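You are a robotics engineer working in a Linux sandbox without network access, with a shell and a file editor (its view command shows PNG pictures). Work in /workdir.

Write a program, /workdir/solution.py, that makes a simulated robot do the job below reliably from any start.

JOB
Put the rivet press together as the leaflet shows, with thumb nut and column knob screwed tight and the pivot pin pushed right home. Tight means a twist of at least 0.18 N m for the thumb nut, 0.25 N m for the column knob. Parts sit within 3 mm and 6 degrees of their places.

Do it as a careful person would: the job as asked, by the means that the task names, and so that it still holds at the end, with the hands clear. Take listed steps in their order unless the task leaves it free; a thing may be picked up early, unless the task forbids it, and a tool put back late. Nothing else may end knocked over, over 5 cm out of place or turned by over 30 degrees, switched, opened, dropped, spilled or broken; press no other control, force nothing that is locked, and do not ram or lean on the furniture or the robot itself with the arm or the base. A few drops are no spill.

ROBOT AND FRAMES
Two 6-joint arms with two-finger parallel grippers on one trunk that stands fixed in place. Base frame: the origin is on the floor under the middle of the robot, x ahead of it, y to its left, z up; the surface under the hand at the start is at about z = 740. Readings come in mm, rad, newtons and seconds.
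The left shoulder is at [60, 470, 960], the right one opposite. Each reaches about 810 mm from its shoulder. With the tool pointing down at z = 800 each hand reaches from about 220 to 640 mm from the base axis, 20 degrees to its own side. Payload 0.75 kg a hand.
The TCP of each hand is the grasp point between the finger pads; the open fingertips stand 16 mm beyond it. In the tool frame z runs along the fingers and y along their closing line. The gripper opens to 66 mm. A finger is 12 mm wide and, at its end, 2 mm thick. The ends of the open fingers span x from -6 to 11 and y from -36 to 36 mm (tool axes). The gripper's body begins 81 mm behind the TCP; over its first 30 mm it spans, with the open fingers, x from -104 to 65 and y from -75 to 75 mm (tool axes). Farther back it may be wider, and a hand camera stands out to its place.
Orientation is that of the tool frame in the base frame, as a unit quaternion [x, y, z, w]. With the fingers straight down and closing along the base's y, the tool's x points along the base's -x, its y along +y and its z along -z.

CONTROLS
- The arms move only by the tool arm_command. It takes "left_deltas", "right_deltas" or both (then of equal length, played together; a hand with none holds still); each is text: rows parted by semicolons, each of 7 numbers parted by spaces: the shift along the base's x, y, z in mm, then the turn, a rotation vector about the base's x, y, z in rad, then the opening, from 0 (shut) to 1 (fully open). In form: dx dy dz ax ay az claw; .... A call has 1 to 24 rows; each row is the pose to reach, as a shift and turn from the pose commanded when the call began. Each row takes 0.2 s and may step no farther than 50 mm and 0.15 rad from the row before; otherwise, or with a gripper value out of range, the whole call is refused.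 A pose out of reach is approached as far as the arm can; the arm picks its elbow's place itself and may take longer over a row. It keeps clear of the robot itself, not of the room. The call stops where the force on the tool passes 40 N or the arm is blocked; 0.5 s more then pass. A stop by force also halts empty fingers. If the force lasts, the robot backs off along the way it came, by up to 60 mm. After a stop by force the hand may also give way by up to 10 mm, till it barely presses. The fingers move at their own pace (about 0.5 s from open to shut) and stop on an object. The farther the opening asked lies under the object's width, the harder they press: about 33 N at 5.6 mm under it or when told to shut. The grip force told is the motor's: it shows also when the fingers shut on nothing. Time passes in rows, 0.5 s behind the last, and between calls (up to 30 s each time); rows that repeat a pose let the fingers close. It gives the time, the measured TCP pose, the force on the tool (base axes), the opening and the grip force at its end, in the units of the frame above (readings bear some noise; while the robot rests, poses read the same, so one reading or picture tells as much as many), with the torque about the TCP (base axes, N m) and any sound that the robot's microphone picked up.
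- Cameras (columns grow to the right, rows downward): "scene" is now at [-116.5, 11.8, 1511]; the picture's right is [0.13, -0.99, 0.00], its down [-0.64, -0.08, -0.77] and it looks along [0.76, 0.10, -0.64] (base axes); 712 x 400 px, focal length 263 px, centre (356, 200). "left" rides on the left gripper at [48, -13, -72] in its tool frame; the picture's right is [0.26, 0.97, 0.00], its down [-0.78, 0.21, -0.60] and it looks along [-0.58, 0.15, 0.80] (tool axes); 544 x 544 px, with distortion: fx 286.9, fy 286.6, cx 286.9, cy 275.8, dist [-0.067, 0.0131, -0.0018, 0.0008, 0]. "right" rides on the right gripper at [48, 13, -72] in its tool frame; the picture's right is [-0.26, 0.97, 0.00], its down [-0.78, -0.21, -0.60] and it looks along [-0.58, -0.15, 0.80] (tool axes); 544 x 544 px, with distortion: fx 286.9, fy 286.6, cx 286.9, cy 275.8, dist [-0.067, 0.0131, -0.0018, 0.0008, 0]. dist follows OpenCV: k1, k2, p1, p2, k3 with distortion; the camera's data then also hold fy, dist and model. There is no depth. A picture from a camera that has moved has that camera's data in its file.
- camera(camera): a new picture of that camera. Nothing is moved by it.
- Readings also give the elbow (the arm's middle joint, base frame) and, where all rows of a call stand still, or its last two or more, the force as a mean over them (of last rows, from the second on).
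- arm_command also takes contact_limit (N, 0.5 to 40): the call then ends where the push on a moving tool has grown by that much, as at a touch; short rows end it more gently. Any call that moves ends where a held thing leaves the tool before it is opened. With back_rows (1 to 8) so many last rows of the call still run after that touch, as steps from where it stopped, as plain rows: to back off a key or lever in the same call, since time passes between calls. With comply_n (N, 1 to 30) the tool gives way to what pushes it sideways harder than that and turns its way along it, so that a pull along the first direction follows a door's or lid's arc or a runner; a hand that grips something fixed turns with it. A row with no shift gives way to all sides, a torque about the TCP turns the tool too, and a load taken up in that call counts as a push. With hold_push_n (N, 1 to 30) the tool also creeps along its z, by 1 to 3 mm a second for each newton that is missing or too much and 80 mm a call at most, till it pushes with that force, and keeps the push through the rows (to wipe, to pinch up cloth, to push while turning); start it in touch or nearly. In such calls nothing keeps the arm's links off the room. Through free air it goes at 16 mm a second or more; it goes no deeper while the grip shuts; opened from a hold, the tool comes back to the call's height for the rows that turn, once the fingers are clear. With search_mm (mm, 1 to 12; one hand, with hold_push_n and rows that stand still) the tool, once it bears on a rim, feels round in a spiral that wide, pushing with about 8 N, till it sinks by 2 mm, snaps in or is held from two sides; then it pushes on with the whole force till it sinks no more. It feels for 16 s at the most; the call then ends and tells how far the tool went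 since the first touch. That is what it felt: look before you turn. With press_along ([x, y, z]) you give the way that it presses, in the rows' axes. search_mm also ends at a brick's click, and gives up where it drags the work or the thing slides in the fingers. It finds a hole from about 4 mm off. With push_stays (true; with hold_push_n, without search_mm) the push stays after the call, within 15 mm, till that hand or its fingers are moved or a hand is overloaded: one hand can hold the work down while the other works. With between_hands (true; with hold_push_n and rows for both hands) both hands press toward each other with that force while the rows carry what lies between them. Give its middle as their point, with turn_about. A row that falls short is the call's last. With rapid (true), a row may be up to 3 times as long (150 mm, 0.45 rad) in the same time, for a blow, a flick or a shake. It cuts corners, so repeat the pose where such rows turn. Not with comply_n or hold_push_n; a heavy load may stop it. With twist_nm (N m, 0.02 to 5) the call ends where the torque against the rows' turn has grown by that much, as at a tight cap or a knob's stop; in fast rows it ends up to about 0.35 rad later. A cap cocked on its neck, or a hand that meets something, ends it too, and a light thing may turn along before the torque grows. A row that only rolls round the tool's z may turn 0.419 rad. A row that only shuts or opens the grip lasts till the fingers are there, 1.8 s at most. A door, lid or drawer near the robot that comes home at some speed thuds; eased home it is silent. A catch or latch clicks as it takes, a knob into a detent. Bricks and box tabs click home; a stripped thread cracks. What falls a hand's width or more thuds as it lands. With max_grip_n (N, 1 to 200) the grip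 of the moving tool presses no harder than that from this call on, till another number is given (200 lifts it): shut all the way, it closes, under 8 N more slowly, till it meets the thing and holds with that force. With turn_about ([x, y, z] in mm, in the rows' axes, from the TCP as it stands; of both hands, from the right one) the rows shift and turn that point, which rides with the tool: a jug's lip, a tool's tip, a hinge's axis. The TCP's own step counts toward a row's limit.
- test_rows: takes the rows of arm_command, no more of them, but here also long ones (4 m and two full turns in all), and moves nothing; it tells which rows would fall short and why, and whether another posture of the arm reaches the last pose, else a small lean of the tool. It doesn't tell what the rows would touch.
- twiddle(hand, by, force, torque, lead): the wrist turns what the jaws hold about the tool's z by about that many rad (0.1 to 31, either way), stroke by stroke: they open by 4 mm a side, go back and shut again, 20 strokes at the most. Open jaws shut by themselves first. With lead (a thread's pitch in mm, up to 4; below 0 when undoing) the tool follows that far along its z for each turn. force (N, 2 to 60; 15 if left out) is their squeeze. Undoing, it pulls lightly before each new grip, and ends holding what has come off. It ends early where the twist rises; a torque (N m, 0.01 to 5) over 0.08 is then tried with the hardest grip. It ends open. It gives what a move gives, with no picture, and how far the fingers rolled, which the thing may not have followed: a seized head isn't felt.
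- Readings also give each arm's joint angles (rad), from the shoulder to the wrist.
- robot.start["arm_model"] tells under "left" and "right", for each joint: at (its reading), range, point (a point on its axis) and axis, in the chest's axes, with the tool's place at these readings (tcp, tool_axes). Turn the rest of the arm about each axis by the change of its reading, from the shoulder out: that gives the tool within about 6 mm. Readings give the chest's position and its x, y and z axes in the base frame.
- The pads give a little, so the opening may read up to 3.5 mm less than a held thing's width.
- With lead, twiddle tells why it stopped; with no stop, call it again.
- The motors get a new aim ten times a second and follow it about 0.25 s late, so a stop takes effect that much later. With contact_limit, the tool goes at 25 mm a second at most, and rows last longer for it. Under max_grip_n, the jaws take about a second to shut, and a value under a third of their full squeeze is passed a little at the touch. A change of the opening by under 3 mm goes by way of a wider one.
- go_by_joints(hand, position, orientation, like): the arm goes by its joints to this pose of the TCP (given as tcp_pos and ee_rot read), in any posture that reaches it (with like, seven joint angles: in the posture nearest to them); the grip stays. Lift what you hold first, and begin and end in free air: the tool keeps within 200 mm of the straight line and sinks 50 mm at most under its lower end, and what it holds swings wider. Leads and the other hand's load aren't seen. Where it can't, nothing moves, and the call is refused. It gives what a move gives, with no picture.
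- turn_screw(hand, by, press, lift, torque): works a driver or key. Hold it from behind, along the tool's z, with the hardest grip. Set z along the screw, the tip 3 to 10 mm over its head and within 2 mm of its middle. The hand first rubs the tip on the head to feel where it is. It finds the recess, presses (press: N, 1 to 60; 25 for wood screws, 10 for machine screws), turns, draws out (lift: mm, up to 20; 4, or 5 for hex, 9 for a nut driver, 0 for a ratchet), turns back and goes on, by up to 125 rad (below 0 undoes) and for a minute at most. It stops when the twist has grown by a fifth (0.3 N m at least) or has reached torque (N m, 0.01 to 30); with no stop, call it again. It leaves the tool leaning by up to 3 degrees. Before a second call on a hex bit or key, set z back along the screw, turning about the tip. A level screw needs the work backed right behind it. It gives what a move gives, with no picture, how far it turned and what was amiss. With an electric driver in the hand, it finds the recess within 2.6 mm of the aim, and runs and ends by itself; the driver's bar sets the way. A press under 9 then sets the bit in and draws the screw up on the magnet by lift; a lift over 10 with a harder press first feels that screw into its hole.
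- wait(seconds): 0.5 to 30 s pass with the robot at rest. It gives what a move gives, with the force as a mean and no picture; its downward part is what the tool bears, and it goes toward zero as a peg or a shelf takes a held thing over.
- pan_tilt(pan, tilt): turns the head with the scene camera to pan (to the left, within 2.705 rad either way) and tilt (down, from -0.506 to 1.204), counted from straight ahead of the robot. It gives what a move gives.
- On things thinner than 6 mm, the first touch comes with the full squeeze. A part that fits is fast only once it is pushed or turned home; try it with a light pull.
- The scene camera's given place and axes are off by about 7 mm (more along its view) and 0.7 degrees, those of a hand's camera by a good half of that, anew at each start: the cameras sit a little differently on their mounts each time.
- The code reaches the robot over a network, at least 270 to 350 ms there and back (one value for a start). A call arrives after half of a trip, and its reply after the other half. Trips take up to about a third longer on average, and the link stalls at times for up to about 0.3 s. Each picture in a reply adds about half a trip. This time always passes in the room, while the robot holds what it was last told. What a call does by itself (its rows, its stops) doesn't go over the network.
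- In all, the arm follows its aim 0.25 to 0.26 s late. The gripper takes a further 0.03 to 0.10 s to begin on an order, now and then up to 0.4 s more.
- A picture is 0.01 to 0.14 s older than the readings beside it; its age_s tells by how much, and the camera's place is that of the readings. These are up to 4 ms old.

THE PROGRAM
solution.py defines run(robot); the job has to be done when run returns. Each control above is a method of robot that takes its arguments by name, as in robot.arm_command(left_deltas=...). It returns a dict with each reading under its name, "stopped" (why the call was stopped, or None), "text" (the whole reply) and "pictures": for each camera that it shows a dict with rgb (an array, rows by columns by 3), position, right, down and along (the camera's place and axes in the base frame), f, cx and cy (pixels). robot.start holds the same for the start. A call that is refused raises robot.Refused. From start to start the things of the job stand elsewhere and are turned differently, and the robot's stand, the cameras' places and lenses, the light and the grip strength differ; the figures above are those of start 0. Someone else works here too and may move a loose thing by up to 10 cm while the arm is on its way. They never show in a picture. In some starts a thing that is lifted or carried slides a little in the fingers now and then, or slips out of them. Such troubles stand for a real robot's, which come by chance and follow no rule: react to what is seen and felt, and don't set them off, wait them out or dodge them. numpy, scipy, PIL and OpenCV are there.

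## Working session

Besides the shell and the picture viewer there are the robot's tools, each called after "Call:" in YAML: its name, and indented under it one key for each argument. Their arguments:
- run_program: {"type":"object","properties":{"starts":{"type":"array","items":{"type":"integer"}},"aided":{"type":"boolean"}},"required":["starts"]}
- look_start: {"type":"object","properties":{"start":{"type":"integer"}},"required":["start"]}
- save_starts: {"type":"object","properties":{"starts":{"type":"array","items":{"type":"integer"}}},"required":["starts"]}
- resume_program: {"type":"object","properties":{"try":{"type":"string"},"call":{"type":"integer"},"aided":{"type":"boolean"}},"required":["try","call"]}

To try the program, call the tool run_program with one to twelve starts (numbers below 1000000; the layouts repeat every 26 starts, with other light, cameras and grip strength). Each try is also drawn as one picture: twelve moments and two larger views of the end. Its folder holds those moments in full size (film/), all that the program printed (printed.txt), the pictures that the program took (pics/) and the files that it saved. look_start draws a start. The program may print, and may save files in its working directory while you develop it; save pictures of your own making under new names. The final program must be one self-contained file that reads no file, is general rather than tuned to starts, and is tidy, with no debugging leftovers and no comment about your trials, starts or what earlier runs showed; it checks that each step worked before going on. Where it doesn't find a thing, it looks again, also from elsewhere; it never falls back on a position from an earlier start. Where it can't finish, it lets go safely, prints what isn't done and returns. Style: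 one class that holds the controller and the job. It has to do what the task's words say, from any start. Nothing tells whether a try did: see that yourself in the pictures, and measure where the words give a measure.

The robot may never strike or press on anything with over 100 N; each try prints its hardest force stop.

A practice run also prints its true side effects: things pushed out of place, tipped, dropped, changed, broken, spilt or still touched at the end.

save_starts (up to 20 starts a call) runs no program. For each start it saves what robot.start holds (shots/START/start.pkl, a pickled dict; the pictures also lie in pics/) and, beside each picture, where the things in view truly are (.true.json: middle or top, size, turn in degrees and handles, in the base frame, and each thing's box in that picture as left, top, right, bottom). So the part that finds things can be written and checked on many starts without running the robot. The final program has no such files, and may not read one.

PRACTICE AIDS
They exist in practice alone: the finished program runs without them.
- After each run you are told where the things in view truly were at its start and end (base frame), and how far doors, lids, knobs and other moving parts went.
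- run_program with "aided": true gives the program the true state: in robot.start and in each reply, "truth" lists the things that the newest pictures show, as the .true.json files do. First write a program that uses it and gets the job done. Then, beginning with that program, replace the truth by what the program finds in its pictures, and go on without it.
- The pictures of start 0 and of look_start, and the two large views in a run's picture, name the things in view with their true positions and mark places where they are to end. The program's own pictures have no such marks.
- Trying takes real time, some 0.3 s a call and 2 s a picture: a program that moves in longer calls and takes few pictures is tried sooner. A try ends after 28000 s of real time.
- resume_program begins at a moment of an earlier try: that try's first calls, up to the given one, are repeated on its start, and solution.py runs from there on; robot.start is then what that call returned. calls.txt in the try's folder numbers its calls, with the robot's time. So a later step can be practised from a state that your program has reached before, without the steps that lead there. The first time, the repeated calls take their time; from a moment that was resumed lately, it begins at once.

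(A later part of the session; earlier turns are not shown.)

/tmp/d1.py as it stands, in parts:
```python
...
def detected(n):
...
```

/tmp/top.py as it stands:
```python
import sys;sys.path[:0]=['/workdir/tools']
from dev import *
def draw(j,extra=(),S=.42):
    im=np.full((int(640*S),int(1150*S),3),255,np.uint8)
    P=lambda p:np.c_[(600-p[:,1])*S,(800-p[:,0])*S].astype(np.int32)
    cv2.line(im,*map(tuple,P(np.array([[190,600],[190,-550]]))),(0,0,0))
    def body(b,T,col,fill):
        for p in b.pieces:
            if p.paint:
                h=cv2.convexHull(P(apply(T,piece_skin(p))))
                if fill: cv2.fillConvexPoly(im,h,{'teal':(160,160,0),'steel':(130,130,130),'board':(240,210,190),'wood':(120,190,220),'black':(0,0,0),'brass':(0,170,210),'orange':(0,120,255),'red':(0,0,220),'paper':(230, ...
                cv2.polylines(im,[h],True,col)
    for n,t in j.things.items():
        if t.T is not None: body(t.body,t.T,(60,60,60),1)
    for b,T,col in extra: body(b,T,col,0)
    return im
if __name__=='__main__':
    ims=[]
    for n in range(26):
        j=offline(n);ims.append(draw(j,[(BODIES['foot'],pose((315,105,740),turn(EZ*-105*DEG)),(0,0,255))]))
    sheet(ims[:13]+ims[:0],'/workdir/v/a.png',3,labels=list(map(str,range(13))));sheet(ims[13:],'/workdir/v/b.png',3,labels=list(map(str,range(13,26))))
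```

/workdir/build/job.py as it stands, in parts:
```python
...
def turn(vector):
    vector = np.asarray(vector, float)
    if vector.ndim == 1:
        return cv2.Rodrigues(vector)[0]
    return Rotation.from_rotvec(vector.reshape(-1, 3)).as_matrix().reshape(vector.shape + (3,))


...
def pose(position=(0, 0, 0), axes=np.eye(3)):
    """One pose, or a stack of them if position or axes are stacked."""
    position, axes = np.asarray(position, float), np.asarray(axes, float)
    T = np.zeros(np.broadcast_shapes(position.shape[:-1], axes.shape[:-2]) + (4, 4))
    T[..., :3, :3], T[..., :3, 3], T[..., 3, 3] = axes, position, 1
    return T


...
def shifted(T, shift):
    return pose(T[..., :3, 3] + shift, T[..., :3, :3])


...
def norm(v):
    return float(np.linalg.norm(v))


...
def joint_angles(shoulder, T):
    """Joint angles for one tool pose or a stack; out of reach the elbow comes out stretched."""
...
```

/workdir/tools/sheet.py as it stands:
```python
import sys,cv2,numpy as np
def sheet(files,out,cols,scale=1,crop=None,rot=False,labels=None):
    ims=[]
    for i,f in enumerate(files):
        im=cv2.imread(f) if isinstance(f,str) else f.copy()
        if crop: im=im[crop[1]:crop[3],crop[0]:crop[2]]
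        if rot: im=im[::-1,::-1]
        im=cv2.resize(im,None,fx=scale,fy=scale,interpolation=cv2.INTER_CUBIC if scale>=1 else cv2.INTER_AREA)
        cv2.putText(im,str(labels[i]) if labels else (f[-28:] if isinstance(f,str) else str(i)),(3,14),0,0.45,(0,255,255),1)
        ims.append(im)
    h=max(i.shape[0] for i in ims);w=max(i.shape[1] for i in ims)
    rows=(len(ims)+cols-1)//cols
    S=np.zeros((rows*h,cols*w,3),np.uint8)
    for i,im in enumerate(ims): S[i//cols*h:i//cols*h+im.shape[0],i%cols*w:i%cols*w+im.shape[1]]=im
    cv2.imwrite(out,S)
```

```bash
cd /workdir; cat > /tmp/p3.py <<'E'
import sys;sys.path[:0]=['/workdir/tools','/tmp']
from d1 import *
np.set_printoptions(precision=2)
for p in ([725,-206,758],[646,-42,767],[618,5,770]):
  sh=np.array([60,-470,960.]);d=np.array(p)-sh;hd=np.arctan2(d[1],d[0]);print(p,norm(d[:2]))
  for t in range(25,75,5):
    T=pose(p,turn(EZ*hd)@turn(EY*-t*DEG)@DOWN)@pose(-PAD)
    print('  ',t,*[joint_angles(sh,X)[[1,2,4]] for X in (T,shifted(T,40*EZ),T@pose(-40*EZ))])
j=detected(26);print(j.robot.start['arm_model']['right'])
E
python3 /tmp/p3.py
```

```text
[725, -206, 758] 715.486547742164
   25 [1.39 0.2  1.12] [1.32 0.2  1.18] [1.33 0.2  1.18]
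   30 [1.4  0.2  1.02] [1.34 0.2  1.08] [1.13 0.62 0.86]
   35 [1.25 0.54 0.74] [1.18 0.55 0.8 ] [1.04 0.86 0.64]
   40 [1.16 0.75 0.53] [1.09 0.77 0.59] [0.98 1.02 0.45]
   45 [1.12 0.89 0.35] [1.04 0.91 0.41] [0.95 1.14 0.27]
   50 [1.09 0.99 0.18] [1.01 1.02 0.24] [0.93 1.24 0.1 ]
   55 [1.09 1.07 0.03] [1.   1.1  0.08] [0.93 1.31 0.06]
   60 [1.09 1.13 0.12] [0.99 1.17 0.07] [0.94 1.37 0.22]
   65 [1.1  1.17 0.26] [1.   1.21 0.21] [0.96 1.41 0.37]
   70 [1.12 1.19 0.39] [1.02 1.24 0.35] [0.99 1.44 0.51]
[646, -42, 767] 725.658321801659
   25 [1.37 0.2  1.13] [1.31 0.2  1.2 ] [1.32 0.2  1.19]
   30 [1.39 0.2  1.03] [1.32 0.2  1.1 ] [1.23 0.4  0.99]
   35 [1.4  0.2  0.93] [1.34 0.2  1.  ] [1.08 0.74 0.71]
   40 [1.21 0.62 0.61] [1.14 0.63 0.67] [1.01 0.93 0.51]
   45 [1.15 0.79 0.41] [1.07 0.81 0.47] [0.97 1.07 0.32]
   50 [1.12 0.91 0.24] [1.04 0.93 0.3 ] [0.95 1.17 0.15]
   55 [1.1  1.   0.08] [1.02 1.03 0.14] [0.94 1.26 0.01]
   60 [1.1  1.06 0.07] [1.01 1.1  0.01] [0.95 1.32 0.17]
   65 [1.11 1.11 0.21] [1.02 1.15 0.16] [0.96 1.36 0.32]
   70 [1.13 1.13 0.34] [1.03 1.19 0.3 ] [0.99 1.39 0.46]
[618, 5, 770] 732.7953329545707
   25 [1.37 0.2  1.14] [1.31 0.2  1.2 ] [1.31 0.2  1.2 ]
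   30 [1.38 0.2  1.04] [1.32 0.2  1.1 ] [1.33 0.2  1.1 ]
   35 [1.4  0.2  0.94] [1.33 0.2  1.  ] [1.12 0.64 0.76]
   40 [1.27 0.49 0.68] [1.2  0.5  0.74] [1.04 0.86 0.55]
   45 [1.19 0.71 0.46] [1.11 0.72 0.52] [0.99 1.01 0.36]
   50 [1.14 0.84 0.28] [1.06 0.87 0.34] [0.96 1.12 0.18]
   55 [1.12 0.94 0.12] [1.04 0.97 0.17] [0.95 1.21 0.02]
   60 [1.12 1.01 0.03] [1.03 1.04 0.02] [0.96 1.28 0.14]
   65 [1.13 1.06 0.18] [1.03 1.1  0.13] [0.98 1.32 0.29]
   70 [1.15 1.09 0.31] [1.05 1.14 0.27] [1.   1.35 0.44]
{'at': [-0.78034, 0.06964, 0.0, 1.77709, -0.00105, 1.33151, -0.77946], 'range': [[-3.05433, 3.05433], [-1.81514, 1.22173], [0.0, 0.0], [0.03491, 3.10669], [-3.05433, 3.05433], [-1.8326, 2.19911], [-3.05433, 3.05433]], 'point': [[60.0, -470.0, -48.1], [60.0, -470.0, 0.0], [60.0, -470.0, 0.0], [117.0, -526.5, 295.1], [253.8, -661.9, 240.7], [322.2, -729.6, 213.4], [319.4, -727.0, 108.7]], 'axis': [[0.0, 0.0, 1.0], [0.7036, 0.7106, 0.0], [0.0, 0.0, 0.0], [0.7036, 0.7106, 0.0], [0.6838, -0.677, -0.2724], [0.7034, 0.7108, -0.001], [-0.0268, 0.025, -0.9993]], 'slides': [False, False, False, False, False, False, False], 'tcp': [316.9, -724.6, 13.8], 'tool_axes': [[-0.9997, 0.0012, 0.026], [0.0018, 0.9997, 0.025], [-0.026, 0.025, -0.9993]]}
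```

```bash
cd /workdir; ls; wc -l src/*
```

```text
build
pics
runs
shots
solution.py
src
start0
tools
v
   284 src/a_geom.py
   201 src/b_see.py
   137 src/c_arm.py
   164 src/d_parts.py
   155 src/e_find.py
   195 src/f_state.py
   228 src/g_move.py
   120 src/h_view.py
   134 src/i_plan.py
   103 src/j_handle.py
   205 src/k_mount.py
   105 src/l_drag.py
    88 src/m_job.py
  2119 total
[ctx6] Starts of one run_program call run in parallel. Leaflet is not in truth.
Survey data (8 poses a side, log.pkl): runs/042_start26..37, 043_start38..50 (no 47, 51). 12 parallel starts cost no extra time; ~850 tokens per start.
```

```bash
cd /workdir; cat /tmp/p1.py; cat /tmp/p2.py; cat /tmp/d1.py; cat tools/dev.py
```

```text
import sys;sys.path[:0]=['/workdir/tools','/tmp']
from d1 import *
import cProfile,pstats
def sim(n):
    j=detected(n);t0=time.time()
    legs,crowd=j.drag_way();swept=[(BODIES["foot"], T) for _, leg in legs for T in leg[::2]];o=[]
    for th in crowd:
        try: l=j.plan_aside(th,swept);th.T=l.stop.T@l.turn;o.append(th.name+':'+legtext(l))
        except Setback as e: o.append(str(e))
    j.things['foot'].T=legs[-1][1][-1];print(n-26,'aside',o,'%.0fs'%(time.time()-t0));o=[]
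    for k in PARTS:
        th=j.things[k];t0=time.time()
        try: L=j.plan(th);l=L[-1];T=l.stop.T@l.turn@l.grip;o.append('%s %s%.0f/%.0f%s'%(k[:4],''.join(l.hand.name[0] for l in L),L[0].cost,angle_between(T[:3,2],-l.stop.way)/DEG,'(%.0fs)'%(time.time()-t0) if time.time()-t0>3 else ''))
        except Setback as e: o.append(k+' FAIL(%.0fs)'%(time.time()-t0))
        th.T=j.seat(th)
    print('   ',' | '.join(o),flush=True)
for n in range(26+int(sys.argv[1]),52,2): sim(n)
import sys;sys.path[:0]=['/workdir/tools','/tmp']
from d1 import *
for n,k in ((0,'guide'),(0,'spring'),(4,'spring'),(5,'thumb nut'),(22,'head')):
    j=detected(n+26);th=j.things[k];g=j.grips[k]
    if k!='head': j.things['foot'].T=WORKPLACE
    stop=Record(T=th.T,way=RUN_UP*EZ,reserved=None);c=j.awkwardness(th,stop)
    print(n,k,th.T[:3,3],'up',th.T[2,:3],'grips',len(g.T),'finite',np.isfinite(c).sum((1,2)))
    rows=[]
    for hi,gi,ti in np.argwhere(np.isfinite(c)):
        h=j.hands[hi];T=th.T@PARTS[k].twins[ti]@g.T[gi];w={}
        for a,t in j.things.items():
            if a!=k: w[a]=min(j.room(h,P,g.width[gi]+SPARE,Record(bodies=[(t.body,t.T)],arms=[])) for P in (T,T@pose(-40*EZ),shifted(T,40*EZ)))
        a=min(w,key=w.get);rows.append((round(w[a],1),a,h.name,'tilt %.0f'%(angle_between(T[:3,2],-EZ)/DEG),round(c[hi,gi,ti],1),g.width[gi],round(j.room(h,T,g.width[gi]+SPARE,Record(bodies=[],arms=[])),1),j.crowding(h,th,stop,gi,ti)))
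    for r in sorted(rows,reverse=True)[:5]: print('    ',r)
import sys;sys.path[:0]=['/workdir/tools','/tmp']
from dev import *
from top import draw
def detected(n):
    j=RivetPressJob(Fake(n))
    if os.path.exists('/tmp/pt%d.pkl'%n):
        for k,X in pickle.load(open('/tmp/pt%d.pkl'%n,'rb')).items():
            if X is not None: j.believe(j.things[k],X,np.eye(6)*1e-4)
    T=alltruth(n)
    for k in T:
        if j.things[k].T is None: P=truepose(k,T);j.believe(j.things[k],oddpose(k,T) if P is None else P,np.eye(6)*1e-4)
    for h in j.hands: h.read=j.home_pose(h);h.q=joint_angles(h.shoulder,h.read)
    return j
if __name__=='__main__':
  ims=[];labs=[];part=int(sys.argv[1])
  for n in range(26+13*part,39+13*part):
    j=detected(n);t0=time.time();legs,crowd=j.drag_way();t1=time.time()
    ex=[(BODIES['foot'],T,(0,0,255) if h.side>0 else (255,0,0)) for h,l in legs for T in l[5::5]]
    ims.append(draw(j,ex));labs.append(str(n-26))
    for t in crowd: t.T=None
    try: g,L=j.drag_grip(legs);gs='tilt %.0f off %.0f n%s'%(angle_between(g[:3,2],-EZ)/DEG,np.arcsin(g[0,1])/DEG,[len(l) for l in L])
    except Setback as e: gs=str(e)
    print(n-26,'%.1f %.1fs'%(t1-t0,time.time()-t1),'cost %.1f'%j.debug[0],j.debug[1],[h.name[0]+'(%.0f,%.0f,%.0f)'%(*apply(l[-1],BOSS)[:2],np.arctan2(l[-1][1,0],l[-1][0,0])/DEG) for h,l in legs],'mis %.2f'%misplacement(*on_plan(legs[-1][1][-1])),[t.name for t in crowd],gs,flush=True)
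  sheet(ims,'/workdir/v/%s.png'%'ab'[part],3,labels=labs)
import sys,os,time,pickle,traceback,re,json,glob
os.environ.setdefault('OMP_NUM_THREADS','1')
sys.path[:0]=['/workdir/build','/workdir/tools']
from job import *
import job
from sheet import sheet
cv2.setNumThreads(1)
np.set_printoptions(precision=1,suppress=True,linewidth=200)
NAMES={'press foot':'foot','brass die':'die','edge guide':'guide','column spacer':'spacer','press head':'head','return spring':'spring','press ram':'ram','press lever':'lever','pivot pin':'pin','thumb nut':'thumb nut','column knob':'knob','ram board':'ram board','die board':'die board'}
def alltruth(s):
    T={}
    for f in glob.glob(f'/workdir/shots/{s%26}/pics/*.true.json'):
        for t in json.load(open(f))['things']:
            if t['name'] in NAMES: T[NAMES[t['name']]]=t
    return T
def truepose(n,T):
    t=T[n];b=BODIES[n]
    if n=='pin': return pose(t['centre'],turn(EZ*T.get('ram board',T['lever'])['yaw']*DEG)@turn(EY*np.pi/2))@pose((0,0,-27))
    if t['tilt']: return None
    return pose((*t['centre'][:2],749 if n=='lever' else t['foot_top_z'][0]),turn(EZ*t['yaw']*DEG))
def d6(d): return '[%.1f %.1f %.1f | %.1f %.1f %.1f]'%tuple(np.r_[d[:3],d[3:]/DEG])
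def overlay(v,things,scale=2,centre=None,half=None,col=(0,255,0)):
    im=cv2.resize(v.rgb[:,:,::-1],None,fx=scale,fy=scale,interpolation=cv2.INTER_CUBIC);things=list(things)
    for k,(body,T) in enumerate(things):
        e=visible_edges(v,body,T,things[:k]+things[k+1:]);uv,z=project(v,apply(T,e.points))
        for u in ((uv+.5)*scale-.5).round().astype(int): im[u[1]:u[1]+1+(scale>2.9),u[0]:u[0]+1+(scale>2.9)]=col
    if centre is not None:
        u=np.clip(project(v,np.array(centre,float))[0],half,544-half);im=im[int((u[1]-half)*scale):int((u[1]+half)*scale),int((u[0]-half)*scale):int((u[0]+half)*scale)]
    return im[::-1,::-1].copy() if v.rgb.shape[0]==544 else im
class Rec:
    def __init__(s,robot):
        s.robot=robot;s.start=robot.start;s.Refused=robot.Refused;s.f=open('log.pkl','wb');s.n=0;s.truth={};s.last=robot.start;s.put('start',{},robot.start)
    def put(s,n,k,r):
        pickle.dump((n,k,{a:b for a,b in r.items() if a!='pictures'}),s.f);s.f.flush()
        if 'sound' in r.get('text','').lower() or 'click' in r.get('text',''): print(s.n,head(r),file=open('sounds.txt','a'))
        for t in r.get('truth',[]):
            if t['name'] in NAMES: s.truth[NAMES[t['name']]]=t
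        if 'time' in r: s.last=r
    def __getattr__(s,n):
        def f(**k):
            r=getattr(s.robot,n)(**k);s.n+=1;s.put(n,k,r);return r
        return f
def load(d):
    out=[];f=open(d+'/log.pkl','rb')
    while True:
        try: out.append(pickle.load(f))
        except EOFError: return out
def startno(): return int(re.search(r'start(\d+)',os.getcwd()).group(1))
def loadview(path):
    d=pickle.load(open(path,'rb'))
    if d['pic']['rgb'].ndim<3: d['pic']['rgb']=cv2.imdecode(d['pic']['rgb'],1)
    v=develop(d['pic']);v.T=d['T'];v.screens=d['screens'];v.d=d
    if d['tool'] is not None: mask_fingers(v,d['tool'],d['gap'])
    return v
class Dev(RivetPressJob):
    def __init__(s,robot):
        s.out=open('out.txt','w');s.t0=time.time();os.makedirs('views',exist_ok=True)
        super().__init__(Rec(robot))
    def log(s,*a): print('%4d %5.0f'%(s.robot.n,s.robot.last['time']),*a,file=s.out,flush=True)
    def snap(s,hand):
        cam=s.robot.camera
        def spy(**k):
            r=cam(**k);s.pic=r['pictures'][k['camera']];return r
        s.robot.camera=spy
        try: v=super().snap(hand)
        finally: del s.robot.camera
        v.n=s.robot.n;v.pic=dict(s.pic,rgb=cv2.imencode('.jpg',s.pic['rgb'],[1,95,cv2.IMWRITE_JPEG_SAMPLING_FACTOR,cv2.IMWRITE_JPEG_SAMPLING_FACTOR_444])[1]);v.before=s.tool(hand);s.keep(v);return v
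    def keep(s,v,late=False):
        h=v.hand
        if late:
            d=pickle.load(open('views/%04d.pkl'%v.n,'rb'));d['tool']=v.T@inverse(d['T'])@d['tool'];d['T']=v.T;d['things']={n:t.T for n,t in s.things.items() if t.T is not None};return pickle.dump(d,open('views/%04d.pkl'%v.n,'wb'))
        pickle.dump(dict(pic=v.pic,T=v.T,screens=v.screens,tool=v.T@inverse(nudged(h.mount,h.error[18:])),gap=h.gap,hand=h.name,q=h.q,things={n:s.place(t) for n,t in s.things.items() if t.T is not None},fits=v.fits),open('views/%04d.pkl'%v.n,'wb'))
    def look(s,hand,*a,**k):
        v=super().look(hand,*a,**k);s.keep(v)
        s.log('look',hand.name[0],d6(difference(s.tool(hand),v.before)),' '.join('%s%s:%.2f/%.1f'%('' if n in v.seen else '!',n.replace(' ','')[:6],f.match,f.surprise) for n,f in v.fits.items() if f))
        return v
    def command(s,hand,aims,**k):
        r=super().command(hand,aims,**k)
        if r: s.log('STOP',r)
        return r
    def take_over(s,h): s.log('take over',h.name);super().take_over(h)
    def seed(s,noise=0):
        T=alltruth(startno());r=np.random.default_rng(0)
        for n in T:
            P=truepose(n,T)
            if P is not None:
                sig=np.array([1+noise,1+noise,.3,.003,.003,.02])
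                if n in('pin','lever'): sig=np.array([1+noise,1+noise,1,.02,.02,.02])
                s.believe(s.things[n],P,np.diag(sig**2))
    def checkpoint(s,tag):
        pickle.dump({k:v for k,v in s.__dict__.items() if k not in('robot','out','pic','grips','debug','readings')},open('cp_%s.pkl'%tag,'wb'));s.log('CHECKPOINT',tag,'call',s.robot.n+getattr(s,'base',0))
    @classmethod
    def restore(cls,robot,path,base):
        s=cls.__new__(cls);s.__dict__.update(pickle.load(open(path,'rb')));s.out=open('out.txt','w');os.makedirs('views',exist_ok=True);s.robot=Rec(robot);s.base=base
        for n,t in s.things.items(): t.body=BODIES[n]
        for h in s.hands: h.give=getattr(h,'give',np.zeros(6))
        s.grips={name: grips_of(BODIES[name], part.pinches) for name, part in PARTS.items()};s.grips['foot']=grips_of(BODIES['foot'],BOSS_PINCHES)
        was=[h.read for h in s.hands]
        if 'left_tcp_pos' in robot.start:
            s.note(robot.start)
            for h,T in zip(s.hands,was):
                d=difference(h.read,T)
                if norm(d[:3])>5 or norm(d[3:])>.03: s.log('REPLAY DIFFERS',h.name,d6(d));s.take_over(h)
        return s
def oddpose(n,T):
    """rough pose of a tilted thing from its truth (offline planning tests only)"""
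    t=T[n];b=BODIES[n]
    if t['tilt']<30: return pose((*t['centre'][:2],t['foot_top_z'][0]+4),turn(EZ*t['yaw']*DEG))
    up={'guide':EY,'head':EX,'spacer':EX}.get(n,leaning(t['tilt'])[0])
    if n=='head' and t['tilt']<70: return pose((*t['centre'][:2],740),turn(EZ*t['yaw']*DEG))
    return shifted(resting(b,up,t['yaw']*DEG),(*t['centre'][:2],max(t['foot_top_z'][0],740)))
class Fake:
    def __init__(s,n): s.start=pickle.load(open(f'/workdir/shots/{n%26}/start.pkl','rb'))
def offline(n,cls=RivetPressJob):
    j=cls(Fake(n));T=alltruth(n)
    for k in T:
        P=truepose(k,T);j.believe(j.things[k],oddpose(k,T) if P is None else P,np.eye(6)*1e-4)
    return j
def legtext(l):
    T=l.stop.T@l.turn@l.grip
    return '%s w%.0f ->(%.0f,%.0f) up%.0f tilt%.0f'%(l.hand.name[0],l.width,*l.stop.T[:2,3],angle_between(l.stop.T[:3,2],EZ)/DEG,angle_between(T[:3,2],-EZ)/DEG)
def fit(j,th,leg,tag):
    h,m,r=j.misfit(th,leg);j.log('   ',tag,'h %.1f'%h,'miss',m,'turn',r/DEG,'F',th.holder.force if th.holder else '','gap',th.holder.gap if th.holder else '')
def head(r): return ' | '.join(l for l in r['text'].split('\n') if not re.match(r'(left_|right_|chest|head pan|time)',l))
class Lock:
    def __enter__(s):
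        import fcntl
        while True:
            for k in range(2):
                s.f=open('/tmp/lock%d'%k,'w')
                try: fcntl.flock(s.f,fcntl.LOCK_EX|fcntl.LOCK_NB);return
                except OSError: s.f.close()
            s.f=open('/tmp/lock%d'%(os.getpid()%2),'w');fcntl.flock(s.f,fcntl.LOCK_EX);return
    def __exit__(s,*a): s.f.close()
def trim():
    import ctypes,gc;gc.collect();ctypes.CDLL('libc.so.6').malloc_trim(0)
class Loud(Dev):
    stop_after=None
    def tr(s,n):
        t=s.robot.truth.get(n);return t and '%s z%s y%s t%s'%(t['centre'][:2],t['foot_top_z'],t['yaw'],t['tilt'])
    def timed(s,tag,f,*a):
        t=time.process_time()
        try: return f(*a)
        finally:
            if time.process_time()-t>3: s.log('cpu',tag,'%.0fs'%(time.process_time()-t))
    def report(s,e): s.log('SETBACK',e,'@',[f.name for f in traceback.extract_tb(e.__traceback__) if 'job.py' in f.filename][1:]);s.checkpoint('sb%d'%s.robot.n)
    def identify(s,views,names,rounds):
        with Lock():
            was=s.missing();s.timed('identify',super().identify,views,names,rounds)
            if names is PARTS or len(names)==1:
                for v in views: v.maps={}
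                trim()
            if names is PARTS:
                s.log('FOUND',' '.join('%s:%s'%(k[:5],'NONE' if s.things[k].T is None else '%.0f'%norm(apply(s.things[k].T,BODIES[k].middle)-s.robot.truth[k]['centre']) if k in s.robot.truth else '?') for k in was));s.debug=None
                for v in views: s.keep(v,True)
            for v in views: v.maps={}
            trim()
    def survey(s):
        if s.missing(): s.log('SURVEY',s.missing());super().survey();trim();s.checkpoint('survey%d'%s.robot.n)
    def drag_way(s):
        legs,crowd=super().drag_way();s.log('WAY from',np.round(on_plan(s.things['foot'].T)[0]),'cost %.1f'%s.debug[0],[h.name[0]+'(%.0f,%.0f,%.0f)'%(*apply(l[-1],BOSS)[:2],np.arctan2(l[-1][1,0],l[-1][0,0])/DEG) for h,l in legs],[t.name for t in crowd]);return legs,crowd
    def drag(s,h,grip,legs):
        s.log('DRAG',h.name,[len(l) for l in legs],'tilt %.0f'%(angle_between(grip[:3,2],-EZ)/DEG));super().drag(h,grip,legs)
        T=s.things['foot'].T;s.log('DRAGGED off',d6(difference(T,legs[-1][-1])),'mis %.2f'%misplacement(*on_plan(T)),s.tr('foot'))
    def follow(s,h,path,push=np.zeros(3),**k):
        r=super().follow(h,path,push,**k)
        if norm(push)>14: s.log('  pulled',push,'F',h.force,'lag',d6(difference(s.tool(h),s.tool(h,path[-1]))),'gap',h.gap)
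        return r
    def plan(s,th):
        legs=s.timed('plan',super().plan,th);s.log('PLAN',th.name,'%.1f'%legs[0].cost,[legtext(l) for l in legs]);return legs
    def plan_aside(s,th,res): l=s.timed('aside',super().plan_aside,th,res);s.log('ASIDE',th.name,'%.1f'%l.cost,legtext(l));return l
    def route(s,*a): return s.timed('route',super().route,*a)
    def review(s,h,leg,*a):
        b=s.misfit(h.load,leg);r=super().review(h,leg,*a);t=s.robot.truth.get(h.load.name);fit(s,h.load,leg,'(%.1f %s) true %s'%(b[0],b[1],t and (t['foot_top_z'][0],t['tilt'])));return r
    def insert(s,h,leg): s.leg=leg;s.checkpoint(h.load.name.replace(' ',''));s.log('q',h.q);super().insert(h,leg)
    def catch_thread(s,h,leg): r=super().catch_thread(h,leg);s.log('thread',r);return r
    def seated(s,th):
        r=super().seated(th);s.log('SEATED' if r else 'NOT SEATED',th.name,d6(difference(th.T,s.seat(th))),s.tr(th.name));return r
    def install(s,th):
        super().install(th);s.checkpoint(th.name.replace(' ','')+'_done')
        if th.name==s.stop_after: raise SystemExit
    def enter(s,h,leg): r=super().enter(h,leg);s.log('enter',r);return r
    def feed(s,h,leg): r=super().feed(h,leg);s.log('feed',r);return r
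    def swing(s,h,leg): super().swing(h,leg);fit(s,h.load,leg,'swung')
    def rub(s,h,leg,*a): fit(s,h.load,leg,'pre-rub');super().rub(h,leg,*a);fit(s,h.load,leg,'rubbed')
    def stroke(s,h,th,*a):
        r=super().stroke(h,th,*a);s.log('stroke',a[:2],r,'q6 %.1f h %.1f'%(h.q[5],th.T[2,3]-s.seat(th)[2,3]),'off',s.offs,'true',s.robot.truth[th.name]['foot_top_z'][0] if th.name in s.robot.truth else '');return r
    def centre_on(s,h,th):
        f=lambda:apply(s.tool(h),np.r_[-h.error[6:8],PAD[2]])-apply(th.T,PARTS[th.name].pinches[0][0])
        a=f();n=s.robot.n;super().centre_on(h,th);s.offs='%s %d %s'%(a,s.robot.n-n,f())
    def watch(s,h,*a): s.timed('watch',super().watch,h,*a);m=s.other(h);s.log('watch from',s.camera(m)[:3,3]-a[0].mean(0))
    def pick(s,th,leg):
        s.leg=leg;s.log('PICK',th.name,legtext(leg),s.tr(th.name));super().pick(th,leg);s.log('gap',leg.hand.gap,'inhand',d6(difference(leg.grip@th.T,pose())),'F',leg.hand.force)
    def put_down(s,h,T):
        th=h.load;super().put_down(h,T);s.log('PUT',th.name,d6(difference(th.T,T)),s.tr(th.name))
    def go(s):
        try: s.assemble()
        except SystemExit: pass
        except Exception: s.log(traceback.format_exc())
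        s.log('END',s.mounted,'cpu %.0f'%time.process_time())
def cold(path,cls=RivetPressJob):
    s=cls.__new__(cls);s.__dict__.update(pickle.load(open(glob.glob('/workdir/runs/'+path)[0],'rb')))
    for n,t in s.things.items(): t.body=BODIES[n]
    s.grips={name: grips_of(BODIES[name], part.pinches) for name, part in PARTS.items()};s.grips['foot']=grips_of(BODIES['foot'],BOSS_PINCHES)
    return s
```

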